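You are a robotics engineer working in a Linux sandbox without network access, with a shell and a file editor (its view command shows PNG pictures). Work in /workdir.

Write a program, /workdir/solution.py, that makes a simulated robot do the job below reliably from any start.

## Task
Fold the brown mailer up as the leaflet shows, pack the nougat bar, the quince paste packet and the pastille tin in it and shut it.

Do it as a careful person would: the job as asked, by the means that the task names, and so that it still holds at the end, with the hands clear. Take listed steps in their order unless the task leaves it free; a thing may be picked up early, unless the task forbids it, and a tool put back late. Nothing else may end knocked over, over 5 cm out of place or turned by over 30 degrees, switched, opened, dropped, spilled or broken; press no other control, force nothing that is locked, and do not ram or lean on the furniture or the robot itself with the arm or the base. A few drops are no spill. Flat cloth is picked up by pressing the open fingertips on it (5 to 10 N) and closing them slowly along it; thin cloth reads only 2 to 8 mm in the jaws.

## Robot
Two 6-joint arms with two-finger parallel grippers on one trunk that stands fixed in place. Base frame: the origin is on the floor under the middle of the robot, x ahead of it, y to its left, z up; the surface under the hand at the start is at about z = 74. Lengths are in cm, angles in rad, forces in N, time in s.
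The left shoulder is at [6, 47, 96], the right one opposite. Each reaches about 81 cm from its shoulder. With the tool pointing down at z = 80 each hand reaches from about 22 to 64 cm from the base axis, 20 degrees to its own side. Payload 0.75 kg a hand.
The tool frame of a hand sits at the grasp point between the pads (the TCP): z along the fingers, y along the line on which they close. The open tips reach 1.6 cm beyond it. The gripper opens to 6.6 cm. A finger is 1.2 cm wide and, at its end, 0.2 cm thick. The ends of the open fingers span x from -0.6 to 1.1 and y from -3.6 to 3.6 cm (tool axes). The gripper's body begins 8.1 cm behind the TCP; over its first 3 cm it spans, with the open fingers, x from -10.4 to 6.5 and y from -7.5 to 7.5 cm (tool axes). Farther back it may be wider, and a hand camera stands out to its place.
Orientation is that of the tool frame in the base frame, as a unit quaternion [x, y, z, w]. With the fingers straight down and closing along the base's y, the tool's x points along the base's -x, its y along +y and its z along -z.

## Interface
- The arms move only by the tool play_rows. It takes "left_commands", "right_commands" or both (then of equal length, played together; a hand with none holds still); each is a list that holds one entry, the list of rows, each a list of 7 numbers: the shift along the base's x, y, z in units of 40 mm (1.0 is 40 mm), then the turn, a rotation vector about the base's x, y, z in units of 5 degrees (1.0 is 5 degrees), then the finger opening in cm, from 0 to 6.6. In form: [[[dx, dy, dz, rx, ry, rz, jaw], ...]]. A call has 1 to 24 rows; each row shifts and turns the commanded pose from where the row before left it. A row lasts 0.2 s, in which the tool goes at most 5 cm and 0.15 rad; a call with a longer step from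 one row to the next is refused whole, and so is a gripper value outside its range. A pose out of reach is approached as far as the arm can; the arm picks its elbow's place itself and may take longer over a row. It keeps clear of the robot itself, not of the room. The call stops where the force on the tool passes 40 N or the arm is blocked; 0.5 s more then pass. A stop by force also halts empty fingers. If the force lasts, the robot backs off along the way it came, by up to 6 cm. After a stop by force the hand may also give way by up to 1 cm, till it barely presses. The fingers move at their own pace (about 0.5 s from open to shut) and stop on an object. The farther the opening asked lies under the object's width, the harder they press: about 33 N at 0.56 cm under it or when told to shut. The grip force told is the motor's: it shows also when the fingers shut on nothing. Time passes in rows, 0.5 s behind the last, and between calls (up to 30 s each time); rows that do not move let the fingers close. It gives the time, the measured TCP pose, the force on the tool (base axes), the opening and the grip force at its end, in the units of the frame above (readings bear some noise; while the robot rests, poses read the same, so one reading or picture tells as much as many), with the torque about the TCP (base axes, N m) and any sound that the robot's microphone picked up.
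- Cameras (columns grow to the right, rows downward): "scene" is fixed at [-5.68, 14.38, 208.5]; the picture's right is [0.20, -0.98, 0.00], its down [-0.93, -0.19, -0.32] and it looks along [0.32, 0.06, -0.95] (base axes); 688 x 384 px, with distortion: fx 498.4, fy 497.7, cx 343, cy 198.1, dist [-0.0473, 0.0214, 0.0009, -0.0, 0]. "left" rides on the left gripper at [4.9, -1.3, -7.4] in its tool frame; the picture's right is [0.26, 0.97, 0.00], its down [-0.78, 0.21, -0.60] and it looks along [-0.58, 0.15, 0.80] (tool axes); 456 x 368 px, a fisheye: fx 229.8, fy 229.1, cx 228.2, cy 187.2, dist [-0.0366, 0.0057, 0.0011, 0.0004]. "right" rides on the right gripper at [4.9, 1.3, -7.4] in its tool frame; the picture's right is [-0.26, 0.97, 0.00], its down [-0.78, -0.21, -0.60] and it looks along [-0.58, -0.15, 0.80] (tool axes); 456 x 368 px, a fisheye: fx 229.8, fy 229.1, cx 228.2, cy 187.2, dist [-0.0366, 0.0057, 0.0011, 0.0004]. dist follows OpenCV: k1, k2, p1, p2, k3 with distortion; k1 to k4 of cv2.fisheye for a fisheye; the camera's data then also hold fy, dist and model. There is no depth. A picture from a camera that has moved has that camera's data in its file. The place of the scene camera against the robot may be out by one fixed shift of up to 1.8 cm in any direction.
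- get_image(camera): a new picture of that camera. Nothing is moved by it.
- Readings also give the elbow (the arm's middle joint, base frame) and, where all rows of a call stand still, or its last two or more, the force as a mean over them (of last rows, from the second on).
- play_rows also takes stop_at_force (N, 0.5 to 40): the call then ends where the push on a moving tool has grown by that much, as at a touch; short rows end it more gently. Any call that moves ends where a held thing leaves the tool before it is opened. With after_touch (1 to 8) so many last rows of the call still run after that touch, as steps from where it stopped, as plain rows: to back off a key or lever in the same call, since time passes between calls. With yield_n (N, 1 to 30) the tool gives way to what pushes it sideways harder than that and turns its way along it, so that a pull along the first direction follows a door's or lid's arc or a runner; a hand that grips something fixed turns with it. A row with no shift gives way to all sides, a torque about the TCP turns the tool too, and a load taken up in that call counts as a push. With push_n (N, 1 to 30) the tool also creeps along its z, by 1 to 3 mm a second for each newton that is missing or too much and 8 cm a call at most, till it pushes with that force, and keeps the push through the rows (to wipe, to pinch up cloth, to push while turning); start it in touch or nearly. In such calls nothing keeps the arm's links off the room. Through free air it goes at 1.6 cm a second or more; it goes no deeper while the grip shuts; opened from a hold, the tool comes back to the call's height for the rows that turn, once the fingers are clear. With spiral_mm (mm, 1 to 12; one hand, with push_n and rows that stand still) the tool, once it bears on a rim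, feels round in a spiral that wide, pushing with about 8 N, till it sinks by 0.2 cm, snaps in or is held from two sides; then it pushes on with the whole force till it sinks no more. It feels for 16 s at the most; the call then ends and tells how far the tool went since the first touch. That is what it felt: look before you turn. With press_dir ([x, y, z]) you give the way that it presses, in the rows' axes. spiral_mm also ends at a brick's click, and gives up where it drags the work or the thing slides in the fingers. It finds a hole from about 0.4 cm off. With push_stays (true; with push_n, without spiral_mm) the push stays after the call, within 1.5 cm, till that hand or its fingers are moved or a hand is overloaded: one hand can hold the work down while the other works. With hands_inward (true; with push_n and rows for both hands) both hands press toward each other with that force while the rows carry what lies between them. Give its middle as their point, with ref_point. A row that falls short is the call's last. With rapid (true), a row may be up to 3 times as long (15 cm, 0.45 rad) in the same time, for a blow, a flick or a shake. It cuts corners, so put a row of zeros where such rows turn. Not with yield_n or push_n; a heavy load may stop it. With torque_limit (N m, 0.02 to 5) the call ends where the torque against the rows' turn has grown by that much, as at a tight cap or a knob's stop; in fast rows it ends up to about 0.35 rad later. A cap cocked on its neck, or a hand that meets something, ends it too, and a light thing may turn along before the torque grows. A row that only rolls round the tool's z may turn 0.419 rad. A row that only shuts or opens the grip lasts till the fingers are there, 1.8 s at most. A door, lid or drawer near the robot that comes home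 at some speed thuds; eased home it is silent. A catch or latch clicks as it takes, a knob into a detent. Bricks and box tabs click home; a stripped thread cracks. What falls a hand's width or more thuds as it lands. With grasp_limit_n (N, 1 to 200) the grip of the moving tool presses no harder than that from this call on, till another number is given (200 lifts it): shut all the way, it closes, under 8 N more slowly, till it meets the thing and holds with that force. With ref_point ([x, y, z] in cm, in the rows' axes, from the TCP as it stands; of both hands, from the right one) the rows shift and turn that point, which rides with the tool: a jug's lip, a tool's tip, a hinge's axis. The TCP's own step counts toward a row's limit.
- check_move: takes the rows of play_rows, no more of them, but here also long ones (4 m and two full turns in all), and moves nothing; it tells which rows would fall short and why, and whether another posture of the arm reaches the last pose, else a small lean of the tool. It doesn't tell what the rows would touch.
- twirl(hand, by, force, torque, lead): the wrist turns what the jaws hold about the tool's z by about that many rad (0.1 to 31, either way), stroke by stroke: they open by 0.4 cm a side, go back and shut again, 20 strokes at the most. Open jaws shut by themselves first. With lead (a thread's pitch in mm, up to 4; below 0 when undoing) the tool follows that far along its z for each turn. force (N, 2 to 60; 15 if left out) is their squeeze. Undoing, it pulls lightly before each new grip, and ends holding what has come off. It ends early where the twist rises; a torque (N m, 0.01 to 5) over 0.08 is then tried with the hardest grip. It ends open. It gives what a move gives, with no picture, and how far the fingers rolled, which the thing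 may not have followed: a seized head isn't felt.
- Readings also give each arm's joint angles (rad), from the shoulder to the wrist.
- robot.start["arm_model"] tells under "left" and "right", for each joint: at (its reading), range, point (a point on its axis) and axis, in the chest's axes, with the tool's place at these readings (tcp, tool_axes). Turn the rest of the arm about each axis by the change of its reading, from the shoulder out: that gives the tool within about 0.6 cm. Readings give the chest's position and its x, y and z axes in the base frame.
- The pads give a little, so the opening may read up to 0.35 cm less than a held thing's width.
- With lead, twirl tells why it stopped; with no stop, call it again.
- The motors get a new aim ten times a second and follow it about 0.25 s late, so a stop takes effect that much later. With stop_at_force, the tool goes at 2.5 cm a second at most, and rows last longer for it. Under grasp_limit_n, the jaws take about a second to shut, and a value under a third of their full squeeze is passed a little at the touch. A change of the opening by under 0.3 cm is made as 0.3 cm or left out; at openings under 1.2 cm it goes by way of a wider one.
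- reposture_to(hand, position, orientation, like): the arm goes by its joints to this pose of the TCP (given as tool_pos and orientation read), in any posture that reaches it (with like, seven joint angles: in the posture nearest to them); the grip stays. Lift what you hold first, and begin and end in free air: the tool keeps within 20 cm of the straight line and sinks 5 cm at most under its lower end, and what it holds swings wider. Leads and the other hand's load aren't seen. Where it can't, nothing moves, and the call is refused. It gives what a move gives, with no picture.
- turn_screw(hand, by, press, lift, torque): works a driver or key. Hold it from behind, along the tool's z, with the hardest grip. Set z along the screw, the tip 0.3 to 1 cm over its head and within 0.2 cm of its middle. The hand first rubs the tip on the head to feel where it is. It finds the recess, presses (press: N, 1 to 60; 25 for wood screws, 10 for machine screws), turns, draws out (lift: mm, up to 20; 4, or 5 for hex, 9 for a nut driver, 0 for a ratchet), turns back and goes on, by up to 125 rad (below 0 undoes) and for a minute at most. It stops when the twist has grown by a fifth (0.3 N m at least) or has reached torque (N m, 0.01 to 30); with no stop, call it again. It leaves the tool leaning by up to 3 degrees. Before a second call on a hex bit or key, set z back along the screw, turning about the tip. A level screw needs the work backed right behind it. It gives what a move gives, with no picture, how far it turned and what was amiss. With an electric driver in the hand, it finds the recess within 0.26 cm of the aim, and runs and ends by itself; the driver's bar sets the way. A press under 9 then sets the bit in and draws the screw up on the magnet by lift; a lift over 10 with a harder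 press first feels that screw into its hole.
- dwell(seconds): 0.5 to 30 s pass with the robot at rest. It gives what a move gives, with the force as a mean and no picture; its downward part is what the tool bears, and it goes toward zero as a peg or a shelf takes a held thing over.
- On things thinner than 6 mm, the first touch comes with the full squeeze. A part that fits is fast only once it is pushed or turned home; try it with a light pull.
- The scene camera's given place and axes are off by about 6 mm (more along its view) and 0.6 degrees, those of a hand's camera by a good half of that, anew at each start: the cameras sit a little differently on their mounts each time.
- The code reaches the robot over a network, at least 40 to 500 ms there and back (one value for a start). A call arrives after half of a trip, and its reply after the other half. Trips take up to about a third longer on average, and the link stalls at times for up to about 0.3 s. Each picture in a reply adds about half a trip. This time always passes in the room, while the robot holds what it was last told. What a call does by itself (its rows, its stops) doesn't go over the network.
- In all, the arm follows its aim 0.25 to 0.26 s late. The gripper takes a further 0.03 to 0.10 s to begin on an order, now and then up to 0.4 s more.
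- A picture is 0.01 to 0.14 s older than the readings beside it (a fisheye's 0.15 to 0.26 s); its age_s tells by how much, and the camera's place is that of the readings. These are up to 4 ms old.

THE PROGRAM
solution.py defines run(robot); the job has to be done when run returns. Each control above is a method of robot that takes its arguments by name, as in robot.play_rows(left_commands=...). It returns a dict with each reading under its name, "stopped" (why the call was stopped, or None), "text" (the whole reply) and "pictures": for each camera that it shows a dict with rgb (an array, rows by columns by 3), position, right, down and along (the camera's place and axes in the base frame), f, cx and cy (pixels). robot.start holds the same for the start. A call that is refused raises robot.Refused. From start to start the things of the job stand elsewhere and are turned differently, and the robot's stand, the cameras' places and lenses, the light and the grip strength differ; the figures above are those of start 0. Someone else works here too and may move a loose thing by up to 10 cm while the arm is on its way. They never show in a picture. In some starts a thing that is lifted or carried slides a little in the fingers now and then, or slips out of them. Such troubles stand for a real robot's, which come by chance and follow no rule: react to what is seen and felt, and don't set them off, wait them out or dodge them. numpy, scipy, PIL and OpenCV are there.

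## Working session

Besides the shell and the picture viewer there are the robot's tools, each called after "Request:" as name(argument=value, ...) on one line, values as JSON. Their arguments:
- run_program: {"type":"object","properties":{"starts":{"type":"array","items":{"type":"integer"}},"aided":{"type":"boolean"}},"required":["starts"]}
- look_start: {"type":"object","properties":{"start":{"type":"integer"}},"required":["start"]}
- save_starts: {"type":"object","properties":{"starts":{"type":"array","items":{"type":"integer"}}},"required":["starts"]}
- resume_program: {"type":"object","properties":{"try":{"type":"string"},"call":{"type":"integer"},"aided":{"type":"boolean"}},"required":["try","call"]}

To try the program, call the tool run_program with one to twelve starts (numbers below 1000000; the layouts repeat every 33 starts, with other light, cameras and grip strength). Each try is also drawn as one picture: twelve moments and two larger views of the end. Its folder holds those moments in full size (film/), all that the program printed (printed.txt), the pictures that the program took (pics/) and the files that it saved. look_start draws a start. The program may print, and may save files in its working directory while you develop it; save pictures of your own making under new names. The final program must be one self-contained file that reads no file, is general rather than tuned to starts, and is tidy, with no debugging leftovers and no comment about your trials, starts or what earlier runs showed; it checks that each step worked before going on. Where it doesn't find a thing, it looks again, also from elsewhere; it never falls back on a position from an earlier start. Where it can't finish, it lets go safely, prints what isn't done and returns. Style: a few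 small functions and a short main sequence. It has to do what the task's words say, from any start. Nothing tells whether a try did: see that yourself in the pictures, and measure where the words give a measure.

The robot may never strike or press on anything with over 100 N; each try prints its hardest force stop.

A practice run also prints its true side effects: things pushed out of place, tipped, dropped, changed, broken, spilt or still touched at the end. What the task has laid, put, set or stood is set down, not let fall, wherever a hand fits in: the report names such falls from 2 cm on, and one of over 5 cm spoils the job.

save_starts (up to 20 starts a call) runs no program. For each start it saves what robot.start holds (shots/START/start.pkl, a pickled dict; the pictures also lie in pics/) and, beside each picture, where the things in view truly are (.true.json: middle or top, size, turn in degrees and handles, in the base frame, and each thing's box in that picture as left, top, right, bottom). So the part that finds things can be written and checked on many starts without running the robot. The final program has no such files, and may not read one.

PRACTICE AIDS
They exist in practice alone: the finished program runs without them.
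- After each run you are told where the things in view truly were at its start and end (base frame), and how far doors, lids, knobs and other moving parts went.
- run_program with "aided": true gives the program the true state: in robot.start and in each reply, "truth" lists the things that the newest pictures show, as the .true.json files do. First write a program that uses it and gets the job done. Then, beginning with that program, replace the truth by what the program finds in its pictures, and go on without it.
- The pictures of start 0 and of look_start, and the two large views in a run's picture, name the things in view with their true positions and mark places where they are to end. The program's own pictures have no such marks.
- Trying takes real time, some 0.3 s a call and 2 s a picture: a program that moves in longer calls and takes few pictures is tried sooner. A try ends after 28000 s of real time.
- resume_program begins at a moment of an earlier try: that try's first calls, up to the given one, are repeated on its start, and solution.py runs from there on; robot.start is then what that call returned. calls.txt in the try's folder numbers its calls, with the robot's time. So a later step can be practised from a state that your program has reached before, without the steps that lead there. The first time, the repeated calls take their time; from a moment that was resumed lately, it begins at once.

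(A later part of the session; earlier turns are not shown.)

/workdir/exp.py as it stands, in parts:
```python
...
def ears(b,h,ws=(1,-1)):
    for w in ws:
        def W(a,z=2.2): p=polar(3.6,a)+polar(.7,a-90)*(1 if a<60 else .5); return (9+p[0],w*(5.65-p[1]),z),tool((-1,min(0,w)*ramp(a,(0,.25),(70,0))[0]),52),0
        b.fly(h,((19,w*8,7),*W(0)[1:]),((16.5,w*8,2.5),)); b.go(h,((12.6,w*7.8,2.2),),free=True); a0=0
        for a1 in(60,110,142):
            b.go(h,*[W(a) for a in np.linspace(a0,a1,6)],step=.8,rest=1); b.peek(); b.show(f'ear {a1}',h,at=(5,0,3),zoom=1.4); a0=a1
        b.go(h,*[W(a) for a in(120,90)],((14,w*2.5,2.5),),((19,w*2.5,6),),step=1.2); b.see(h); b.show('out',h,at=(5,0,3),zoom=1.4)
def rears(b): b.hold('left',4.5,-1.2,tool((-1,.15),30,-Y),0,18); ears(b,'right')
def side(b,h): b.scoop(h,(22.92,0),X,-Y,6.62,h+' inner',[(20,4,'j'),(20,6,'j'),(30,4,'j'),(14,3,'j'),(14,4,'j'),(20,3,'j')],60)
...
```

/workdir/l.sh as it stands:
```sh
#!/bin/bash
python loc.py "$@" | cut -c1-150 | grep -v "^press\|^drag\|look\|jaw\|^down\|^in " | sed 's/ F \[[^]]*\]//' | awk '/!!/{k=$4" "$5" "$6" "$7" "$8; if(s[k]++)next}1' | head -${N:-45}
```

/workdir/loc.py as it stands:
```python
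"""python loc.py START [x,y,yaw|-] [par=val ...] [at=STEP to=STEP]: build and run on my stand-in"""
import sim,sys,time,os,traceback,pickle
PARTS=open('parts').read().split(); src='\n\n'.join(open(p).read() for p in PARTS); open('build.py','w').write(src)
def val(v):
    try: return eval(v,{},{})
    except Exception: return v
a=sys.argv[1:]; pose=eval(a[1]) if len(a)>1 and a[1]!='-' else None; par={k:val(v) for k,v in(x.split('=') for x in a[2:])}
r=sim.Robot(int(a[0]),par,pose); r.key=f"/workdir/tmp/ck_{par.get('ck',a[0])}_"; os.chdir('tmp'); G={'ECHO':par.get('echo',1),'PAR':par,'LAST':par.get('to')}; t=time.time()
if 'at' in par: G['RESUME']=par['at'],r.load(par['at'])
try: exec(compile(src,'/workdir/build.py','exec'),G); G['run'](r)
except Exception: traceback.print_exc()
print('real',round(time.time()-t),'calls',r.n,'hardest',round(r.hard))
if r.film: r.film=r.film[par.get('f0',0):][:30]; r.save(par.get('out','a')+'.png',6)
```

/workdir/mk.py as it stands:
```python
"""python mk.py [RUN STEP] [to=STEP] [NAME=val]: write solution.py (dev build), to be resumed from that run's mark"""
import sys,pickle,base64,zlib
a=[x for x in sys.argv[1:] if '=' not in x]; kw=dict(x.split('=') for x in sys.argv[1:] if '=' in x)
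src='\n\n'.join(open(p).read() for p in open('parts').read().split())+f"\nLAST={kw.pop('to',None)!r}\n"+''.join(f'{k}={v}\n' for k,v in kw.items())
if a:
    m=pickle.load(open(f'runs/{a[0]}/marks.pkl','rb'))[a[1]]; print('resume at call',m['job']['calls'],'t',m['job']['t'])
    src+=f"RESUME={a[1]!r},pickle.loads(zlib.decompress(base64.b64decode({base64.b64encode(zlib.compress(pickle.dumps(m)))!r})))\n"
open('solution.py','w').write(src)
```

View /workdir/tmp/a.png

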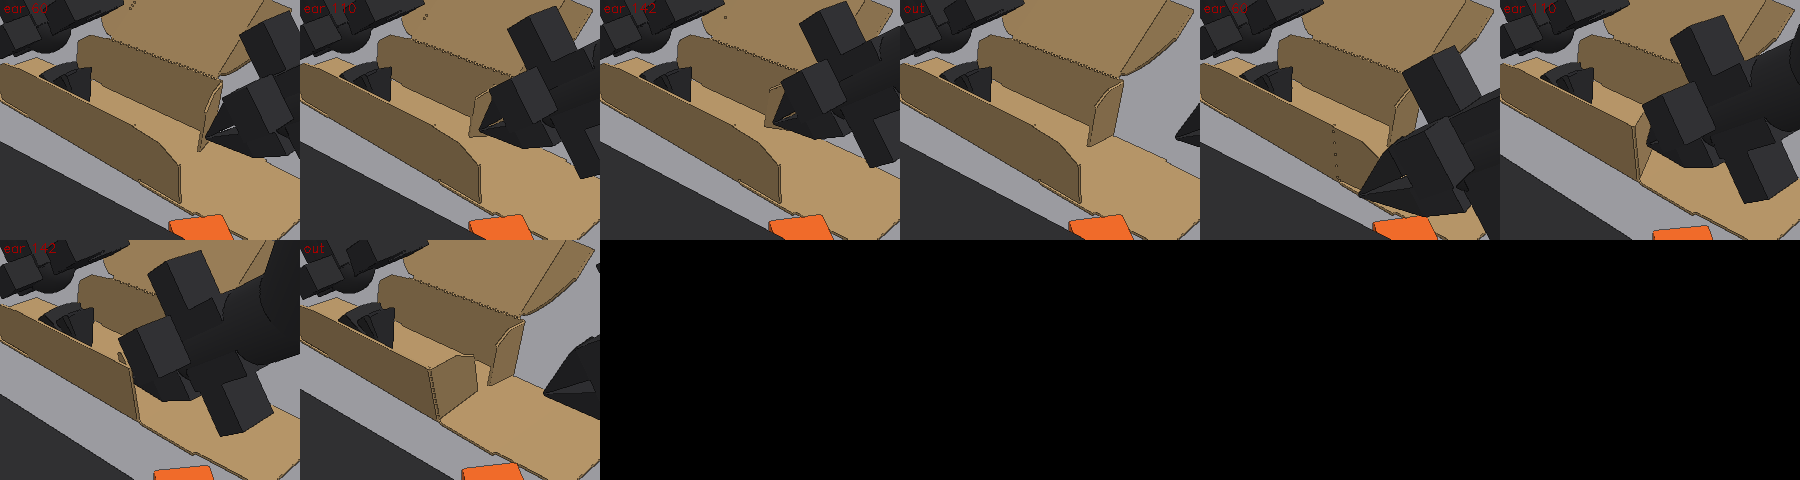

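```bash
cd /workdir && sed -i "s/b.hold('left',4.5,-1.2,/b.hold('left',4.5,-1.8,/; s/tool((-1,min(0,w)\*ramp(a,(0,.25),(70,0))\[0\]),52)/tool((-1,0),52)/; s/((19,w\*8,7),\*W(0)\[1:\]),((16.5,w\*8,2.5),)); b.go(h,((12.6,w\*7.8,2.2),)/((19,w*8.4,7),*W(0)[1:]),((16.5,w*8.4,2.5),)); b.go(h,((12.6,w*8.2,2.2),)/" exp.py && N=80 ./l.sh 6 - at=end | grep "!!\|FAIL\|click\|^out\|Err"; python mk.py 022_start125 end STOPS=8
```

```text
   !! call 3: left d405 touches left wing
out r [18.7  2.2  5.9] e [ 0.  -0.  -0.1] box[0.2 0.  0.1] F=85 B=80 lid=-39 Rbe=83 Rw=28 Lw=-2
   !! call 13: near right eye / platform 1
out r [19.3 -2.8  5.9] e [ 0.2  0.1 -0.1] box[0.1 0.1 0. ] F=87 B=80 lid=-39 Rfe=81 Rbe=82 Rw=28
   !! call 40: right d405 touches right wing
TEXT [' a click']
out r [ 8.8 -0.  11.6] e [ 0. -0.  0.] box[ 0.1 -0.1 -0. ] F=84 B=82 lid=-41 Ro=89 Rt=77 Ri=100 Rfe=89 Rbe=89 Rw=26
resume at call 176 t 304.3
```

Request:
resume_program(try="022_start125", call=176, aided=true)

```text
start 125: the program ran to its end; ended at 413 s after 77 calls; force stops 1, the hardest at 40 N; side effects: treat box is still touched; treat box right inner is still touched; picture: runs/023_start125/film.png
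truly, at the start (base frame, cm): brown mailer middle [35.4, 8.8, 74.1], turned -106.0 degrees; nougat bar middle [24.3, 36.8, 74.8], turned -24.0 degrees; brown mailer inside top [35.8, 8.7, 74.3], turned -106.0 degrees; quince paste packet middle [24.2, -23.4, 74.8], turned -14.0 degrees; pastille tin middle [45.0, 44.9, 74.8], turned -174.0 degrees; brown mailer right outer wall middle [31.8, -3.3, 74.1], turned to -0.0 degrees (shut 90.0, open 0.0); brown mailer right wall top middle [30.8, -6.7, 74.1], turned to 0.0 degrees (shut 90.0, open 0.0); brown mailer right front ear middle [23.7, 0.2, 74.1], turned to -0.0 degrees (shut 90.0, open 0.0); brown mailer right inner wall middle [29.8, -10.1, 74.1], turned to 0.0 degrees (shut 90.0, open 0.0); brown mailer right back ear middle [40.6, -4.7, 74.1], turned to 0.0 degrees (shut 90.0, open 0.0); brown mailer front wall middle [26.9, 11.3, 74.1], turned to 0.0 degrees (shut 90.0, open 0.0); brown mailer left inner wall middle [41.0, 27.7, 74.1], turned to 0.0 degrees (shut 90.0, open 0.0); brown mailer back wall middle [43.9, 6.3, 74.1], turned to -0.0 degrees (shut 90.0, open 0.0); brown mailer left wall top middle [40.0, 24.3, 74.1], turned to 0.0 degrees (shut 90.0, open 0.0); brown mailer right lid wing middle [49.3, -6.4, 74.1], turned to 0.0 degrees (shut 90.0, open 0.0); brown mailer left outer wall middle [38.9, 20.9, 74.1], turned to -0.0 degrees (shut 90.0, open 0.0)
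truly, at the end (base frame, cm): brown mailer middle [37.8, -0.3, 74.1], turned -94.0 degrees; nougat bar middle [24.3, 36.8, 74.8], turned -24.0 degrees; brown mailer inside top [38.2, -0.3, 74.3], turned -94.0 degrees; quince paste packet middle [24.2, -23.3, 74.8], turned -14.0 degrees; pastille tin middle [45.0, 44.9, 74.8], turned -174.0 degrees; brown mailer right inner wall middle [37.1, -10.5, 84.5], turned to 0.7 degrees (shut 90.0, open 0.0); brown mailer right wall top middle [37.1, -10.0, 81.0], turned to -6.9 degrees (shut 90.0, open 0.0); brown mailer left outer wall middle [38.7, 12.3, 74.2], turned to 0.0 degrees (shut 90.0, open 0.0); brown mailer front wall middle [30.5, 0.2, 76.9], turned to 57.9 degrees (shut 90.0, open 0.0); brown mailer left front ear middle [31.3, 11.7, 76.8], turned to 0.0 degrees (shut 90.0, open 0.0); brown mailer right outer wall middle [37.1, -9.7, 77.4], turned to 87.1 degrees (shut 90.0, open 0.0); brown mailer right front ear middle [32.0, -8.9, 78.1], turned to 89.8 degrees (shut 90.0, open 0.0); brown mailer right back ear middle [42.5, -9.7, 78.1], turned to 87.7 degrees (shut 90.0, open 0.0); brown mailer back wall middle [45.3, -0.8, 76.9], turned to 55.8 degrees (shut 90.0, open 0.0); brown mailer left wall top middle [38.9, 15.9, 74.2], turned to 0.1 degrees (shut 90.0, open 0.0); brown mailer left back ear middle [46.0, 10.7, 76.7], turned to -1.0 degrees (shut 90.0, open 0.0)
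truly, parts that move: brown mailer right outer wall turns from 90 (shut) to 0 (open) degrees: -0 at the start, -0 to 121 on the way, 87.1 at the end; brown mailer right wall top turns from 90 (shut) to 0 (open) degrees: 0 at the start, -27.5 to 2.3 on the way, -6.9 at the end; brown mailer right front ear turns from 90 (shut) to 0 (open) degrees: -0 at the start, -0 to 160.8 on the way, 89.8 at the end; brown mailer right inner wall turns from 90 (shut) to 0 (open) degrees: 0 at the start, -29.3 to 19.2 on the way, 0.7 at the end; brown mailer right back ear turns from 90 (shut) to 0 (open) degrees: 0 at the start, -4.9 to 157.9 on the way, 87.7 at the end; brown mailer front wall turns from 90 (shut) to 0 (open) degrees: 0 at the start, 0 to 126.7 on the way, 57.9 at the end; brown mailer left inner wall turns from 90 (shut) to 0 (open) degrees: 0 at the start, 0 to 0 on the way, -0 at the end; brown mailer back wall turns from 90 (shut) to 0 (open) degrees: -0 at the start, -0 to 137.3 on the way, 55.8 at the end
```

Request:
run_program(starts=[6,26,39,59,72,105], aided=true)

```text
start 6: the program ran to its end; ended at 226 s after 142 calls; force stops 9, the hardest at 64 N; side effects: treat box is still touched; picture: runs/024_start6/film.png
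truly, at the start (base frame, cm): brown mailer middle [34.0, 12.4, 74.1], turned -94.0 degrees; nougat bar middle [26.1, 46.5, 74.8], turned 12.0 degrees; brown mailer inside top [34.4, 12.4, 74.3], turned -94.0 degrees; quince paste packet middle [24.4, -17.4, 74.8], turned -137.0 degrees; pastille tin middle [40.6, 44.3, 74.8], turned 46.0 degrees; brown mailer right outer wall middle [33.2, -0.1, 74.1], turned to -0.0 degrees (shut 90.0, open 0.0); brown mailer right front ear middle [24.5, 1.5, 74.1], turned to -0.0 degrees (shut 90.0, open 0.0); brown mailer right wall top middle [33.0, -3.7, 74.1], turned to 0.0 degrees (shut 90.0, open 0.0); brown mailer right inner wall middle [32.7, -7.2, 74.1], turned to 0.0 degrees (shut 90.0, open 0.0); brown mailer front wall middle [25.1, 13.0, 74.1], turned to 0.0 degrees (shut 90.0, open 0.0); brown mailer right back ear middle [42.0, 0.4, 74.1], turned to 0.0 degrees (shut 90.0, open 0.0); brown mailer back wall middle [42.9, 11.9, 74.1], turned to -0.0 degrees (shut 90.0, open 0.0); brown mailer left inner wall middle [35.3, 32.1, 74.1], turned to 0.0 degrees (shut 90.0, open 0.0); brown mailer right lid wing middle [51.0, 0.7, 74.1], turned to 0.0 degrees (shut 90.0, open 0.0); brown mailer left front ear middle [26.0, 24.5, 74.1], turned to -0.0 degrees (shut 90.0, open 0.0); brown mailer left outer wall middle [34.8, 25.0, 74.1], turned to -0.0 degrees (shut 90.0, open 0.0)
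truly, at the end (base frame, cm): brown mailer middle [45.5, 3.9, 74.2], turned -86.0 degrees; nougat bar middle [26.1, 46.5, 74.8], turned 12.0 degrees; brown mailer inside top [45.9, 3.9, 74.3], turned -86.0 degrees; quince paste packet middle [24.4, -17.4, 74.8], turned -137.0 degrees; pastille tin middle [40.6, 44.3, 74.8], turned 46.0 degrees; brown mailer right front ear middle [37.5, -8.2, 74.2], turned to 0.0 degrees (shut 90.0, open 0.0); brown mailer front wall middle [36.6, 3.3, 74.2], turned to 1.2 degrees (shut 90.0, open 0.0); brown mailer back wall middle [54.4, 4.4, 74.2], turned to -0.0 degrees (shut 90.0, open 0.0); brown mailer right outer wall middle [46.3, -8.7, 74.2], turned to 0.0 degrees (shut 90.0, open 0.0); brown mailer right back ear middle [55.0, -7.1, 74.2], turned to 0.1 degrees (shut 90.0, open 0.0); brown mailer left outer wall middle [44.7, 16.4, 74.2], turned to 0.1 degrees (shut 90.0, open 0.0); brown mailer right wall top middle [46.5, -12.3, 74.2], turned to 0.1 degrees (shut 90.0, open 0.0); brown mailer left back ear middle [53.5, 15.9, 74.2], turned to 0.1 degrees (shut 90.0, open 0.0); brown mailer lid middle [63.1, 5.0, 74.1], turned to 0.0 degrees (shut 90.0, open 0.0); brown mailer left front ear middle [36.0, 14.8, 74.2], turned to 0.0 degrees (shut 90.0, open 0.0); brown mailer right inner wall middle [46.8, -15.8, 74.2], turned to -0.0 degrees (shut 90.0, open 0.0)
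truly, parts that move: brown mailer right outer wall turns from 90 (shut) to 0 (open) degrees: -0 at the start, -0 to 0.1 on the way, 0 at the end; brown mailer right front ear turns from 90 (shut) to 0 (open) degrees: -0 at the start, -0 to -0 on the way, 0 at the end; brown mailer right wall top turns from 90 (shut) to 0 (open) degrees: 0 at the start, 0 to 0.1 on the way, 0.1 at the end; brown mailer right inner wall turns from 90 (shut) to 0 (open) degrees: 0 at the start, 0 to 0 on the way, -0 at the end; brown mailer front wall turns from 90 (shut) to 0 (open) degrees: 0 at the start, 0 to 7.6 on the way, 1.2 at the end; brown mailer right back ear turns from 90 (shut) to 0 (open) degrees: 0 at the start, 0 to 0.1 on the way, 0.1 at the end; brown mailer back wall turns from 90 (shut) to 0 (open) degrees: -0 at the start, -0 to -0 on the way, -0 at the end; brown mailer left inner wall turns from 90 (shut) to 0 (open) degrees: 0 at the start, 0 to 0 on the way, -0 at the end

start 26: the program ran to its end; ended at 207 s after 131 calls; force stops 9, the hardest at 73 N; side effects: treat box right dust is still touched; picture: runs/024_start26/film.png
truly, at the start (base frame, cm): brown mailer middle [35.4, 8.8, 74.1], turned -106.0 degrees; nougat bar middle [24.3, 36.8, 74.8], turned -24.0 degrees; brown mailer inside top [35.8, 8.7, 74.3], turned -106.0 degrees; quince paste packet middle [24.2, -23.4, 74.8], turned -14.0 degrees; pastille tin middle [45.0, 44.9, 74.8], turned -174.0 degrees; brown mailer right outer wall middle [31.8, -3.3, 74.1], turned to -0.0 degrees (shut 90.0, open 0.0); brown mailer right back ear middle [40.6, -4.7, 74.1], turned to 0.0 degrees (shut 90.0, open 0.0); brown mailer right wall top middle [30.8, -6.7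, 74.1], turned to 0.0 degrees (shut 90.0, open 0.0); brown mailer right inner wall middle [29.8, -10.1, 74.1], turned to 0.0 degrees (shut 90.0, open 0.0); brown mailer left inner wall middle [41.0, 27.7, 74.1], turned to 0.0 degrees (shut 90.0, open 0.0); brown mailer right front ear middle [23.7, 0.2, 74.1], turned to -0.0 degrees (shut 90.0, open 0.0); brown mailer back wall middle [43.9, 6.3, 74.1], turned to -0.0 degrees (shut 90.0, open 0.0); brown mailer right lid wing middle [49.3, -6.4, 74.1], turned to 0.0 degrees (shut 90.0, open 0.0); brown mailer left wall top middle [40.0, 24.3, 74.1], turned to 0.0 degrees (shut 90.0, open 0.0); brown mailer left front ear middle [30.2, 22.3, 74.1], turned to -0.0 degrees (shut 90.0, open 0.0); brown mailer left outer wall middle [38.9, 20.9, 74.1], turned to -0.0 degrees (shut 90.0, open 0.0)
truly, at the end (base frame, cm): brown mailer middle [40.0, 5.8, 74.2], turned -90.0 degrees; nougat bar middle [24.3, 36.8, 74.8], turned -24.0 degrees; brown mailer inside top [40.4, 5.8, 74.3], turned -90.0 degrees; quince paste packet middle [24.2, -23.4, 74.8], turned -14.0 degrees; pastille tin middle [45.0, 44.9, 74.8], turned -174.0 degrees; brown mailer right lid wing middle [57.7, -4.7, 74.1], turned to -0.0 degrees (shut 90.0, open 0.0); brown mailer back wall middle [49.0, 5.9, 74.2], turned to -0.0 degrees (shut 90.0, open 0.0); brown mailer lid middle [57.7, 5.9, 74.1], turned to 0.0 degrees (shut 90.0, open 0.0); brown mailer right back ear middle [48.8, -5.6, 74.2], turned to 0.1 degrees (shut 90.0, open 0.0); brown mailer left back ear middle [48.8, 17.4, 74.2], turned to 0.1 degrees (shut 90.0, open 0.0); brown mailer left lid wing middle [57.7, 16.5, 74.2], turned to 0.1 degrees (shut 90.0, open 0.0); brown mailer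 tuck flap middle [66.1, 5.9, 74.2], turned to 0.1 degrees (shut 90.0, open 0.0); brown mailer right outer wall middle [40.1, -6.8, 74.2], turned to 0.0 degrees (shut 90.0, open 0.0); brown mailer left outer wall middle [40.0, 18.4, 74.2], turned to -0.0 degrees (shut 90.0, open 0.0); brown mailer right wall top middle [40.1, -10.4, 74.2], turned to 0.1 degrees (shut 90.0, open 0.0); brown mailer right inner wall middle [40.1, -13.9, 74.2], turned to -0.0 degrees (shut 90.0, open 0.0)
truly, parts that move: brown mailer right outer wall turns from 90 (shut) to 0 (open) degrees: -0 at the start, -0 to -0 on the way, 0 at the end; brown mailer right back ear turns from 90 (shut) to 0 (open) degrees: 0 at the start, 0 to 0.1 on the way, 0.1 at the end; brown mailer right wall top turns from 90 (shut) to 0 (open) degrees: 0 at the start, 0 to 0.1 on the way, 0.1 at the end; brown mailer right inner wall turns from 90 (shut) to 0 (open) degrees: 0 at the start, 0 to 0 on the way, -0 at the end; brown mailer left inner wall turns from 90 (shut) to 0 (open) degrees: 0 at the start, 0 to 0 on the way, -0 at the end; brown mailer right front ear turns from 90 (shut) to 0 (open) degrees: -0 at the start, -0 to -0 on the way, 0 at the end; brown mailer back wall turns from 90 (shut) to 0 (open) degrees: -0 at the start, -0 to -0 on the way, -0 at the end; brown mailer right lid wing turns from 90 (shut) to 0 (open) degrees: 0 at the start, -0.1 to 11.8 on the way, -0 at the end

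start 39: the program ran to its end; ended at 225 s after 142 calls; force stops 9, the hardest at 58 N; side effects: treat box is still touched; picture: runs/024_start39/film.png
truly, at the start (base frame, cm): brown mailer middle [34.0, 12.4, 74.1], turned -94.0 degrees; nougat bar middle [26.1, 46.5, 74.8], turned 12.0 degrees; brown mailer inside top [34.4, 12.4, 74.3], turned -94.0 degrees; quince paste packet middle [24.4, -17.4, 74.8], turned -137.0 degrees; pastille tin middle [40.6, 44.3, 74.8], turned 46.0 degrees; brown mailer right front ear middle [24.5, 1.5, 74.1], turned to -0.0 degrees (shut 90.0, open 0.0); brown mailer right outer wall middle [33.2, -0.1, 74.1], turned to -0.0 degrees (shut 90.0, open 0.0); brown mailer right wall top middle [33.0, -3.7, 74.1], turned to 0.0 degrees (shut 90.0, open 0.0); brown mailer front wall middle [25.1, 13.0, 74.1], turned to 0.0 degrees (shut 90.0, open 0.0); brown mailer right inner wall middle [32.7, -7.2, 74.1], turned to 0.0 degrees (shut 90.0, open 0.0); brown mailer right back ear middle [42.0, 0.4, 74.1], turned to 0.0 degrees (shut 90.0, open 0.0); brown mailer back wall middle [42.9, 11.9, 74.1], turned to -0.0 degrees (shut 90.0, open 0.0); brown mailer left inner wall middle [35.3, 32.1, 74.1], turned to 0.0 degrees (shut 90.0, open 0.0); brown mailer left wall top middle [35.0, 28.6, 74.1], turned to 0.0 degrees (shut 90.0, open 0.0); brown mailer left front ear middle [26.0, 24.5, 74.1], turned to -0.0 degrees (shut 90.0, open 0.0); brown mailer left outer wall middle [34.8, 25.0, 74.1], turned to -0.0 degrees (shut 90.0, open 0.0)
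truly, at the end (base frame, cm): brown mailer middle [44.8, 3.0, 74.1], turned -84.0 degrees; nougat bar middle [26.1, 46.5, 74.8], turned 12.0 degrees; brown mailer inside top [45.2, 3.1, 74.3], turned -84.0 degrees; quince paste packet middle [24.4, -17.4, 74.8], turned -137.0 degrees; pastille tin middle [40.6, 44.3, 74.8], turned 46.0 degrees; brown mailer right front ear middle [37.2, -9.2, 74.2], turned to 0.0 degrees (shut 90.0, open 0.0); brown mailer front wall middle [35.9, 2.2, 74.2], turned to 1.3 degrees (shut 90.0, open 0.0); brown mailer back wall middle [53.6, 3.9, 74.1], turned to -0.0 degrees (shut 90.0, open 0.0); brown mailer right outer wall middle [46.0, -9.5, 74.2], turned to 0.1 degrees (shut 90.0, open 0.0); brown mailer right back ear middle [54.6, -7.6, 74.2], turned to 0.1 degrees (shut 90.0, open 0.0); brown mailer left outer wall middle [43.5, 15.6, 74.2], turned to 0.1 degrees (shut 90.0, open 0.0); brown mailer left back ear middle [52.4, 15.3, 74.2], turned to 0.0 degrees (shut 90.0, open 0.0); brown mailer right wall top middle [46.3, -13.1, 74.2], turned to 0.1 degrees (shut 90.0, open 0.0); brown mailer lid middle [62.3, 4.8, 74.2], turned to 0.0 degrees (shut 90.0, open 0.0); brown mailer left front ear middle [34.9, 13.6, 74.2], turned to 0.0 degrees (shut 90.0, open 0.0); brown mailer left wall top middle [43.2, 19.2, 74.2], turned to 0.1 degrees (shut 90.0, open 0.0)
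truly, parts that move: brown mailer right front ear turns from 90 (shut) to 0 (open) degrees: -0 at the start, -0 to -0 on the way, 0 at the end; brown mailer right outer wall turns from 90 (shut) to 0 (open) degrees: -0 at the start, -0 to 0.1 on the way, 0.1 at the end; brown mailer right wall top turns from 90 (shut) to 0 (open) degrees: 0 at the start, 0 to 0.1 on the way, 0.1 at the end; brown mailer front wall turns from 90 (shut) to 0 (open) degrees: 0 at the start, 0 to 7.5 on the way, 1.3 at the end; brown mailer right inner wall turns from 90 (shut) to 0 (open) degrees: 0 at the start, 0 to 0 on the way, 0 at the end; brown mailer right back ear turns from 90 (shut) to 0 (open) degrees: 0 at the start, 0 to 0.1 on the way, 0.1 at the end; brown mailer back wall turns from 90 (shut) to 0 (open) degrees: -0 at the start, -0 to -0 on the way, -0 at the end; brown mailer left inner wall turns from 90 (shut) to 0 (open) degrees: 0 at the start, 0 to 0 on the way, -0 at the end

start 59: the program ran to its end; ended at 151 s after 102 calls; force stops 0; side effects: treat box lid is still touched; picture: runs/024_start59/film.png
truly, at the start (base frame, cm): brown mailer middle [35.4, 8.8, 74.1], turned -106.0 degrees; nougat bar middle [24.3, 36.8, 74.8], turned -24.0 degrees; brown mailer inside top [35.8, 8.7, 74.3], turned -106.0 degrees; quince paste packet middle [24.2, -23.4, 74.8], turned -14.0 degrees; pastille tin middle [45.0, 44.9, 74.8], turned -174.0 degrees; brown mailer right outer wall middle [31.8, -3.3, 74.1], turned to -0.0 degrees (shut 90.0, open 0.0); brown mailer right front ear middle [23.7, 0.2, 74.1], turned to -0.0 degrees (shut 90.0, open 0.0); brown mailer right wall top middle [30.8, -6.7, 74.1], turned to 0.0 degrees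 (shut 90.0, open 0.0); brown mailer right inner wall middle [29.8, -10.1, 74.1], turned to 0.0 degrees (shut 90.0, open 0.0); brown mailer right back ear middle [40.6, -4.7, 74.1], turned to 0.0 degrees (shut 90.0, open 0.0); brown mailer front wall middle [26.9, 11.3, 74.1], turned to 0.0 degrees (shut 90.0, open 0.0); brown mailer back wall middle [43.9, 6.3, 74.1], turned to -0.0 degrees (shut 90.0, open 0.0); brown mailer left front ear middle [30.2, 22.3, 74.1], turned to -0.0 degrees (shut 90.0, open 0.0); brown mailer left inner wall middle [41.0, 27.7, 74.1], turned to 0.0 degrees (shut 90.0, open 0.0); brown mailer left wall top middle [40.0, 24.3, 74.1], turned to 0.0 degrees (shut 90.0, open 0.0); brown mailer right lid wing middle [49.3, -6.4, 74.1], turned to 0.0 degrees (shut 90.0, open 0.0)
truly, at the end (base frame, cm): brown mailer middle [37.1, 1.6, 74.2], turned -88.0 degrees; nougat bar middle [24.3, 36.8, 74.8], turned -24.0 degrees; brown mailer inside top [37.5, 1.6, 74.3], turned -88.0 degrees; quince paste packet middle [24.2, -23.4, 74.8], turned -14.0 degrees; pastille tin middle [45.0, 44.9, 74.8], turned -174.0 degrees; brown mailer right lid wing middle [55.0, -8.4, 74.2], turned to 0.5 degrees (shut 90.0, open 0.0); brown mailer lid middle [54.7, 2.2, 74.1], turned to 0.0 degrees (shut 90.0, open 0.0); brown mailer back wall middle [46.0, 1.9, 74.1], turned to -0.0 degrees (shut 90.0, open 0.0); brown mailer left lid wing middle [54.4, 12.7, 74.2], turned to 0.1 degrees (shut 90.0, open 0.0); brown mailer right back ear middle [46.1, -9.6, 74.2], turned to 0.1 degrees (shut 90.0, open 0.0); brown mailer left back ear middle [45.5, 13.4, 74.2], turned to 0.1 degrees (shut 90.0, open 0.0); brown mailer tuck flap middle [63.1, 2.4, 74.2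], turned to 0.0 degrees (shut 90.0, open 0.0); brown mailer left outer wall middle [36.7, 14.2, 74.2], turned to 0.0 degrees (shut 90.0, open 0.0); brown mailer right outer wall middle [37.4, -11.0, 74.2], turned to -0.0 degrees (shut 90.0, open 0.0); brown mailer right wall top middle [37.5, -14.5, 74.2], turned to 0.1 degrees (shut 90.0, open 0.0); brown mailer left wall top middle [36.6, 17.8, 74.2], turned to 0.1 degrees (shut 90.0, open 0.0)
truly, parts that move: brown mailer right outer wall turns from 90 (shut) to 0 (open) degrees: -0 at the start, -0 to -0 on the way, -0 at the end; brown mailer right front ear turns from 90 (shut) to 0 (open) degrees: -0 at the start, -0 to -0 on the way, 0 at the end; brown mailer right wall top turns from 90 (shut) to 0 (open) degrees: 0 at the start, 0 to 0.1 on the way, 0.1 at the end; brown mailer right inner wall turns from 90 (shut) to 0 (open) degrees: 0 at the start, 0 to 0 on the way, -0 at the end; brown mailer right back ear turns from 90 (shut) to 0 (open) degrees: 0 at the start, 0 to 0.1 on the way, 0.1 at the end; brown mailer front wall turns from 90 (shut) to 0 (open) degrees: 0 at the start, 0 to 0 on the way, 0 at the end; brown mailer back wall turns from 90 (shut) to 0 (open) degrees: -0 at the start, -0.1 to -0 on the way, -0 at the end; brown mailer left front ear turns from 90 (shut) to 0 (open) degrees: -0 at the start, -0 to -0 on the way, 0 at the end

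start 72: the program ran to its end; ended at 345 s after 192 calls; force stops 9, the hardest at 64 N; side effects: none; picture: runs/024_start72/film.png
truly, at the start (base frame, cm): brown mailer middle [34.0, 12.4, 74.1], turned -94.0 degrees; nougat bar middle [26.1, 46.5, 74.8], turned 12.0 degrees; brown mailer inside top [34.4, 12.4, 74.3], turned -94.0 degrees; quince paste packet middle [24.4, -17.4, 74.8], turned -137.0 degrees; pastille tin middle [40.6, 44.3, 74.8], turned 46.0 degrees; brown mailer right front ear middle [24.5, 1.5, 74.1], turned to -0.0 degrees (shut 90.0, open 0.0); brown mailer right outer wall middle [33.2, -0.1, 74.1], turned to -0.0 degrees (shut 90.0, open 0.0); brown mailer right wall top middle [33.0, -3.7, 74.1], turned to 0.0 degrees (shut 90.0, open 0.0); brown mailer front wall middle [25.1, 13.0, 74.1], turned to 0.0 degrees (shut 90.0, open 0.0); brown mailer right inner wall middle [32.7, -7.2, 74.1], turned to 0.0 degrees (shut 90.0, open 0.0); brown mailer right back ear middle [42.0, 0.4, 74.1], turned to 0.0 degrees (shut 90.0, open 0.0); brown mailer back wall middle [42.9, 11.9, 74.1], turned to -0.0 degrees (shut 90.0, open 0.0); brown mailer left inner wall middle [35.3, 32.1, 74.1], turned to 0.0 degrees (shut 90.0, open 0.0); brown mailer left front ear middle [26.0, 24.5, 74.1], turned to -0.0 degrees (shut 90.0, open 0.0); brown mailer left outer wall middle [34.8, 25.0, 74.1], turned to -0.0 degrees (shut 90.0, open 0.0); brown mailer left wall top middle [35.0, 28.6, 74.1], turned to 0.0 degrees (shut 90.0, open 0.0)
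truly, at the end (base frame, cm): brown mailer middle [45.7, 3.4, 74.1], turned -87.0 degrees; nougat bar middle [26.1, 46.5, 74.8], turned 12.0 degrees; brown mailer inside top [46.1, 3.5, 74.3], turned -87.0 degrees; quince paste packet middle [24.4, -17.4, 74.8], turned -137.0 degrees; pastille tin middle [40.6, 44.3, 74.8], turned 46.0 degrees; brown mailer right inner wall middle [46.8, -16.2, 74.2], turned to -0.0 degrees (shut 90.0, open 0.0); brown mailer back wall middle [54.6, 4.0, 74.1], turned to -0.0 degrees (shut 90.0, open 0.0); brown mailer front wall middle [36.8, 2.9, 74.2], turned to 0.8 degrees (shut 90.0, open 0.0); brown mailer right wall top middle [46.6, -12.7, 74.2], turned to 0.1 degrees (shut 90.0, open 0.0); brown mailer right outer wall middle [46.4, -9.1, 74.2], turned to 0.0 degrees (shut 90.0, open 0.0); brown mailer right back ear middle [55.1, -7.5, 74.2], turned to 0.1 degrees (shut 90.0, open 0.0); brown mailer right front ear middle [37.6, -8.6, 74.2], turned to 0.0 degrees (shut 90.0, open 0.0); brown mailer left outer wall middle [44.9, 16.0, 74.2], turned to 0.1 degrees (shut 90.0, open 0.0); brown mailer left back ear middle [53.7, 15.4, 74.2], turned to 0.1 degrees (shut 90.0, open 0.0); brown mailer left front ear middle [36.2, 14.4, 74.2], turned to 0.0 degrees (shut 90.0, open 0.0); brown mailer lid middle [63.3, 4.5, 74.1], turned to 0.0 degrees (shut 90.0, open 0.0)
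truly, parts that move: brown mailer right front ear turns from 90 (shut) to 0 (open) degrees: -0 at the start, -0 to -0 on the way, 0 at the end; brown mailer right outer wall turns from 90 (shut) to 0 (open) degrees: -0 at the start, -0 to 0.1 on the way, 0 at the end; brown mailer right wall top turns from 90 (shut) to 0 (open) degrees: 0 at the start, 0 to 0.1 on the way, 0.1 at the end; brown mailer front wall turns from 90 (shut) to 0 (open) degrees: 0 at the start, 0 to 7.6 on the way, 0.8 at the end; brown mailer right inner wall turns from 90 (shut) to 0 (open) degrees: 0 at the start, 0 to 0 on the way, -0 at the end; brown mailer right back ear turns from 90 (shut) to 0 (open) degrees: 0 at the start, 0 to 0.1 on the way, 0.1 at the end; brown mailer back wall turns from 90 (shut) to 0 (open) degrees: -0 at the start, -0 to -0 on the way, -0 at the end; brown mailer left inner wall turns from 90 (shut) to 0 (open) degrees: 0 at the start, 0 to 0 on the way, 0 at the end

start 105: the program ran to its end; ended at 200 s after 129 calls; force stops 4, the hardest at 55 N; side effects: treat box is still touched; picture: runs/024_start105/film.png
truly, at the start (base frame, cm): brown mailer middle [34.0, 12.4, 74.1], turned -94.0 degrees; nougat bar middle [26.1, 46.5, 74.8], turned 12.0 degrees; brown mailer inside top [34.4, 12.4, 74.3], turned -94.0 degrees; quince paste packet middle [24.4, -17.4, 74.8], turned -137.0 degrees; pastille tin middle [40.6, 44.3, 74.8], turned 46.0 degrees; brown mailer right outer wall middle [33.2, -0.1, 74.1], turned to -0.0 degrees (shut 90.0, open 0.0); brown mailer right front ear middle [24.5, 1.5, 74.1], turned to -0.0 degrees (shut 90.0, open 0.0); brown mailer right wall top middle [33.0, -3.7, 74.1], turned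 to 0.0 degrees (shut 90.0, open 0.0); brown mailer right inner wall middle [32.7, -7.2, 74.1], turned to 0.0 degrees (shut 90.0, open 0.0); brown mailer right back ear middle [42.0, 0.4, 74.1], turned to 0.0 degrees (shut 90.0, open 0.0); brown mailer front wall middle [25.1, 13.0, 74.1], turned to 0.0 degrees (shut 90.0, open 0.0); brown mailer back wall middle [42.9, 11.9, 74.1], turned to -0.0 degrees (shut 90.0, open 0.0); brown mailer right lid wing middle [51.0, 0.7, 74.1], turned to 0.0 degrees (shut 90.0, open 0.0); brown mailer left front ear middle [26.0, 24.5, 74.1], turned to -0.0 degrees (shut 90.0, open 0.0); brown mailer lid middle [51.6, 11.3, 74.1], turned to -0.0 degrees (shut 90.0, open 0.0); brown mailer left outer wall middle [34.8, 25.0, 74.1], turned to -0.0 degrees (shut 90.0, open 0.0)
truly, at the end (base frame, cm): brown mailer middle [44.3, 3.4, 74.1], turned -84.0 degrees; nougat bar middle [26.1, 46.5, 74.8], turned 12.0 degrees; brown mailer inside top [44.7, 3.5, 74.3], turned -84.0 degrees; quince paste packet middle [24.4, -17.4, 74.8], turned -137.0 degrees; pastille tin middle [40.6, 44.3, 74.8], turned 46.0 degrees; brown mailer back wall middle [53.2, 4.3, 74.1], turned to -0.0 degrees (shut 90.0, open 0.0); brown mailer right front ear middle [36.7, -8.9, 74.2], turned to 0.9 degrees (shut 90.0, open 0.0); brown mailer front wall middle [35.5, 2.6, 74.2], turned to 0.0 degrees (shut 90.0, open 0.0); brown mailer right outer wall middle [45.6, -9.1, 74.2], turned to 0.0 degrees (shut 90.0, open 0.0); brown mailer right back ear middle [54.2, -7.1, 74.2], turned to 0.1 degrees (shut 90.0, open 0.0); brown mailer left outer wall middle [43.1, 16.0, 74.2], turned to 0.0 degrees (shut 90.0, open 0.0); brown mailer left back ear middle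 [51.9, 15.7, 74.2], turned to 0.0 degrees (shut 90.0, open 0.0); brown mailer right wall top middle [45.9, -12.7, 74.2], turned to 0.1 degrees (shut 90.0, open 0.0); brown mailer lid middle [61.9, 5.2, 74.1], turned to 0.0 degrees (shut 90.0, open 0.0); brown mailer left front ear middle [34.5, 14.0, 74.2], turned to 0.2 degrees (shut 90.0, open 0.0); brown mailer left wall top middle [42.7, 19.6, 74.2], turned to 0.1 degrees (shut 90.0, open 0.0)
truly, parts that move: brown mailer right outer wall turns from 90 (shut) to 0 (open) degrees: -0 at the start, -0 to 0.1 on the way, 0 at the end; brown mailer right front ear turns from 90 (shut) to 0 (open) degrees: -0 at the start, -0 to 0.9 on the way, 0.9 at the end; brown mailer right wall top turns from 90 (shut) to 0 (open) degrees: 0 at the start, 0 to 0.1 on the way, 0.1 at the end; brown mailer right inner wall turns from 90 (shut) to 0 (open) degrees: 0 at the start, 0 to 0 on the way, -0 at the end; brown mailer right back ear turns from 90 (shut) to 0 (open) degrees: 0 at the start, 0 to 0.1 on the way, 0.1 at the end; brown mailer front wall turns from 90 (shut) to 0 (open) degrees: 0 at the start, 0 to 7.6 on the way, 0 at the end; brown mailer back wall turns from 90 (shut) to 0 (open) degrees: -0 at the start, -0 to -0 on the way, -0 at the end; brown mailer right lid wing turns from 90 (shut) to 0 (open) degrees: 0 at the start, 0 to 0 on the way, 0 at the end
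```

```bash
cd /workdir; cp exp.py tmp/exp_024.py; for s in 6 39 72 105 26 59; do echo $s; grep "^T \|^set\|^STOP\|FAIL" runs/024_start$s/log.txt | sed 's/STOP stopped in row/STOP/; s/(right hand): the force.*//; s/^T //; s/front 1.75//; s/right w 1.55//; s/slid /s/' | cut -c1-90 | head -${N:-22}; done
```

```text
6
 15 0.3 0.5 0.12 0 0 | in -0.16 s-0.2 end -0.30 dz 0.69 A 5.9 
 21 0.9 0.5 0.12 0.3 0 | in -0.23 s-0.2 end -0.50 dz 0.72 A 6.1 
 21 0.3 0 0.12 0 0 | in -0.06 s-0.1 end -0.29 dz 0.75 A 0.1 
 15 0.6 0.5 0.12 0 3 | in -0.13 s-0.1 end -1.20 dz 1.11 A 0.0 
 10 0.3 0.5 0.3 0.3 0 | in 0.05 s0.0 end -0.10 dz 0.96 A 7.6 
 21 0.6 0 0.12 0 0 | in -0.01 s-0.1 end -0.05 dz 0.45 A 4.3 
 10 0.6 0 0.12 0.3 0 | in -0.22 s-0.2 end -0.26 dz 0.74 A 6.4 
 21 0.3 0 0.3 0.3 0 | in -0.03 s0.0 end -0.63 dz 0.91 A 0.0 
 21 0.9 0.5 0.12 0.3 0 | in -0.07 s-0.1 end -1.41 dz 1.31 A 1.0 
 15 0.3 0.5 0.3 0.3 0 | in -0.09 s-0.2 end -1.36 dz 1.42 A 0.2 
 10 0.6 0 0.12 0 3 | in 0.01 s0.0 end -0.52 dz 1.11 A 0.0 
 10 0.9 0 0.12 0 3 | in -0.28 s-0.3 end -1.03 dz 1.15 A 0.0 
 15 0.6 0 0.12 0.3 0 | in -0.02 s-0.1 end -1.16 dz 1.74 A 0.7 
 15 0.6 0 0.3 0.3 3 | in 0.22 s0.0 end 0.39 dz 1.21 A 0.7 
 21 0.3 0.5 0.3 0 0 | in 0.21 s0.0 end -1.29 dz 1.92 A 1.2 
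 15 0.6 0 0.12 0 0 | in 0.05 s0.0 end -0.94 dz 1.43 A 1.2 
 21 0.6 0 0.12 0 0 | in 0.87 s0.0 end -0.02 dz 1.37 A 1.2 
 21 0.6 0.5 0.12 0.3 0 | in 1.13 s0.0 end -0.56 dz 2.22 A 1.2 
STOP 3 
STOP 3 
STOP 2 
front 3.8 15 0.6 0.5 0.3 0.3 0 | in 1.63 s0.0 end 0.93 dz -0.12 A 1.2 
39
 21 0.6 0 0.3 0.3 0 | in -0.30 s-0.4 end -0.66 dz 0.92 A 0.1 
 21 0.3 0.5 0.3 0 0 | in 0.03 s-0.1 end -0.83 dz 0.78 A 1.1 
 21 0.3 0.5 0.3 0.3 0 | in -0.03 s-0.1 end -0.15 dz 0.66 A 7.5 
 10 0.3 0 0.3 0.3 0 | in -0.04 s-0.1 end -0.01 dz 0.61 A 5.1 
 15 0.6 0.5 0.12 0 0 | in -0.02 s-0.1 end -0.31 dz 0.77 A 6.3 
 15 0.6 0.5 0.3 0.3 0 | in -0.04 s-0.1 end -1.21 dz 1.25 A 0.8 
 21 0.9 0 0.3 0 3 | in -0.02 s-0.1 end -0.21 dz 0.79 A 0.0 
 10 0.9 0.5 0.3 0.3 0 | in -1.27 s0.0 end -2.15 dz 1.33 A 0.0 
 21 0.3 0.5 0.12 0 3 | in -0.11 s0.0 end -0.77 dz 1.13 A 0.0 
 10 0.3 0.5 0.12 0 3 | in -0.87 s0.0 end -1.21 dz 0.92 A 0.0 
 21 0.3 0 0.3 0 3 | in -0.01 s-0.1 end 0.85 dz 0.57 A 0.0 
 10 0.6 0 0.3 0 0 | in -0.94 s0.0 end -1.18 dz 1.11 A 0.0 
 10 0.9 0.5 0.12 0.3 0 | in -0.02 s-0.1 end -1.46 dz 1.60 A 0.4 
 10 0.3 0 0.3 0 0 | in 0.17 s0.0 end -0.57 dz 1.29 A 1.3 
 15 0.3 0.5 0.3 0.3 0 | in 0.48 s0.0 end -0.80 dz 1.64 A 1.3 
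 15 0.3 0.5 0.3 0 0 | in 0.62 s0.0 end -0.87 dz 1.97 A 1.3 
 15 0.9 0.5 0.12 0.3 0 | in 0.28 s0.0 end -1.18 dz 1.98 A 1.3 
 21 0.6 0 0.3 0 0 | in 1.82 s0.0 end 0.81 dz 1.42 A 1.3 
STOP 3 
STOP 3 
STOP 3 
front 3.8 21 0.6 0.5 0.3 0.3 0 | in 3.60 s0.0 end 2.99 dz -0.03 A 1.3 
72
 10 0.6 0 0.3 0 0 | in -0.24 s-0.3 end -0.61 dz 0.72 A 0.7 
 15 0.3 0.5 0.3 0.3 0 | in -0.04 s-0.1 end -0.85 dz 0.77 A 1.2 
 15 0.9 0 0.12 0 0 | in -0.26 s-0.3 end -0.31 dz 0.42 A 4.9 
 21 0.3 0 0.12 0.3 0 | in 0.02 s0.0 end -0.55 dz 0.78 A 1.2 
 15 0.9 0.5 0.3 0 0 | in -0.33 s-0.4 end -0.46 dz 0.72 A 5.5 
 15 0.6 0.5 0.3 0 0 | in -0.08 s-0.1 end -1.15 dz 1.34 A 0.5 
 10 0.3 0.5 0.3 0.3 0 | in 0.00 s0.0 end -1.18 dz 1.70 A 1.2 
 21 0.9 0 0.3 0.3 0 | in -0.08 s-0.1 end -0.17 dz 0.67 A 7.6 
 15 0.9 0 0.3 0 0 | in -0.12 s-0.1 end -0.16 dz 0.78 A 6.6 
 21 0.6 0 0.12 0 3 | in 0.54 s0.0 end 0.82 dz 0.60 A 0.2 
 10 0.6 0.5 0.3 0 0 | in -0.92 s0.0 end -2.07 dz 1.62 A 0.0 
 15 0.9 0 0.3 0 0 | in -0.65 s0.0 end -1.34 dz 1.40 A 0.0 
 15 0.9 0.5 0.12 0 3 | in -0.34 s0.0 end -1.32 dz 1.38 A 0.0 
 10 0.6 0 0.12 0.3 0 | in -0.31 s-0.3 end -1.67 dz 1.52 A 1.3 
 15 0.6 0.5 0.3 0 0 | in -0.39 s0.0 end -2.33 dz 2.51 A 0.0 
 10 0.6 0.5 0.12 0.3 0 | in -0.03 s-0.1 end -2.05 dz 2.29 A 0.7 
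 21 0.6 0.5 0.12 0.3 3 | in 0.84 s0.0 end -0.30 dz 1.67 A 0.7 
 15 0.9 0 0.3 0 3 | in -1.31 s0.0 end -1.29 dz 1.26 A 0.0 
front 3.8 15 0.9 0 0.3 0.3 0 | in -0.18 s-0.3 end -3.52 dz 3.99 A 1.2 
front 3.8 21 0.6 0 0.3 0 0 | in 0.39 s0.0 end -2.71 dz 4.02 A 1.2 
front 3.8 15 0.9 0.5 0.3 0.3 0 | in -0.20 s-0.2 end -4.09 dz 4.38 A 0.8 
front 3.8 15 0.6 0 0.3 0.3 3 | in 0.15 s0.0 end -2.00 dz 3.80 A 0.8 
105
 21 0.6 0.5 0.3 0 3 | in -0.33 s-0.3 end -0.49 dz 0.71 A 0.1 
 10 0.9 0 0.12 0.3 0 | in -0.38 s-0.3 end -0.72 dz 0.64 A 0.5 
 21 0.9 0.5 0.3 0 0 | in -0.35 s-0.3 end -0.57 dz 0.76 A 4.7 
 10 0.9 0 0.12 0.3 0 | in -0.45 s-0.3 end -0.95 dz 0.96 A 1.1 
 15 0.9 0.5 0.3 0 0 | in -0.35 s-0.2 end -0.39 dz 0.70 A 7.6 
 15 0.9 0.5 0.3 0.3 0 | in -0.21 s-0.1 end -1.62 dz 1.37 A 0.8 
 10 0.6 0.5 0.3 0.3 0 | in -0.14 s-0.1 end -1.43 dz 1.49 A 0.4 
 10 0.6 0.5 0.3 0.3 3 | in -0.07 s0.0 end -0.03 dz 0.90 A 0.0 
 10 0.3 0 0.12 0.3 0 | in 0.19 s0.0 end -0.34 dz 0.88 A 0.1 
 15 0.3 0.5 0.3 0.3 0 | in 0.76 s0.0 end -0.75 dz 1.72 A 0.1 
 15 0.3 0.5 0.12 0 0 | in 0.76 s0.0 end -0.68 dz 1.88 A 0.1 
 15 0.6 0 0.3 0.3 0 | in 0.66 s0.0 end -0.04 dz 1.40 A 0.1 
 10 0.3 0.5 0.3 0 0 | in 0.44 s0.0 end -0.86 dz 2.11 A 0.1 
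 10 0.9 0 0.3 0.3 0 | in 0.28 s0.0 end -0.56 dz 1.82 A 0.1 
 21 0.9 0 0.12 0.3 0 | in 4.42 s0.0 end 2.91 dz 1.69 A 0.1 
 15 0.9 0 0.12 0 3 | in 2.18 s0.0 end 1.53 dz 1.10 A 0.1 
STOP 2 
STOP 4 
STOP 4 
 10 0.6 0.5 0.3 0 0 | in -0.13 s0.2 end 0.91 dz -0.28 A 0.0 
STOP 4 
STOP ["row 2 (row 2: the arm would meet the robot's body; short by 3.2 cm and 0.052 rad)"]
26
 25 0.9 0.5 0.3 0 0 | in -0.30 s0.1 end -0.39 dz 0.38 A 3.1 
 25 0.6 0.5 0.12 0 0 | in -0.13 s0.1 end -0.19 dz 0.74 A 7.4 
 42 0.6 0 0.12 0 0 | in -0.13 s0.1 end -0.07 dz 0.04 A 0.1 
 14 0.6 0 0.12 0.3 0 | in -0.76 s0.1 end -0.49 dz 0.69 A 0.0 
 14 0.9 0 0.3 0.3 0 | in -0.14 s0.1 end -0.27 dz 1.19 A 11.8 
 25 0.9 0 0.3 0.3 0 | in -0.22 s0.1 end -0.23 dz 0.77 A 7.3 
 25 0.9 0.5 0.12 0.3 0 | in -0.11 s0.1 end -1.61 dz 1.94 A 0.0 
 25 0.3 0.5 0.12 0 0 | in -0.14 s0.0 end -1.12 dz 1.99 A 0.0 
STOP 4 
 14 0.9 0.5 0.12 0 0 | in -1.49 s-1.1 end -1.60 dz -0.01 A 0.0 
 25 0.9 0.5 0.3 0 0 | in -0.54 s0.2 end -1.33 dz 1.50 A 0.0 
 42 0.3 0 0.12 0 0 | in 0.34 s0.0 end -0.28 dz 0.33 A 0.0 
 25 0.6 0.5 0.12 0.3 0 | in -0.82 s0.3 end -1.63 dz 1.55 A 0.0 
 42 0.9 0 0.3 0 0 | in 0.02 s0.0 end -1.09 dz 1.07 A 0.0 
 14 0.9 0 0.3 0.3 0 | in -0.99 s0.8 end -1.46 dz 2.24 A 0.0 
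 25 0.3 0 0.12 0 0 | in 0.02 s0.0 end -0.77 dz 1.78 A 0.0 
right w 3.6 14 0.6 0.5 0.12 0 0 | in -0.50 s-0.1 end -2.65 dz 1.95 A 1.1 
right w 3.6 25 0.9 0.5 0.12 0 0 | in -1.01 s0.0 end -3.74 dz 4.98 A 1.1 
STOP 10 
right w 3.6 14 0.9 0.5 0.3 0.3 0 | in -0.46 s-0.3 end -2.73 dz 7.05 A 0.7 
STOP 5 
STOP 3 
59
 14 0.3 0 0.3 0.3 3 | in -0.02 s0.1 end 0.98 dz 0.67 A 0.1 
 42 0.9 0.5 0.12 0 0 | in -0.21 s0.3 end -0.20 dz 0.09 A 0.9 
 42 0.6 0.5 0.3 0 3 | in 0.08 s0.2 end 0.10 dz 0.28 A 3.7 
 25 0.6 0.5 0.3 0 3 | in 0.06 s0.2 end -0.13 dz 0.44 A 0.1 
 14 0.6 0 0.12 0.3 0 | in -0.15 s0.0 end -0.17 dz 0.79 A 7.1 
 42 0.3 0.5 0.3 0 0 | in 0.08 s0.0 end 0.06 dz 0.48 A 2.6 
 14 0.9 0 0.12 0 0 | in -1.15 s0.0 end -1.18 dz 0.95 A 0.0 
 25 0.9 0.5 0.3 0.3 0 | in -0.26 s0.1 end -0.34 dz 0.99 A 9.7 
 14 0.3 0 0.12 0.3 0 | in 0.09 s0.1 end 0.02 dz 1.07 A 10.0 
 25 0.9 0.5 0.12 0 0 | in -0.11 s0.3 end -0.37 dz 1.24 A 12.4 
 42 0.3 0 0.3 0 0 | in 0.41 s0.0 end -0.44 dz 0.51 A 0.0 
 14 0.6 0.5 0.3 0.3 0 | in -0.15 s0.1 end -0.20 dz 0.58 A 6.1 
FAILED the right hand cannot reach [ 56. -10.  75.] 0.0 [0.57 1.21 0.53 0.22 1.28 0.49]
```

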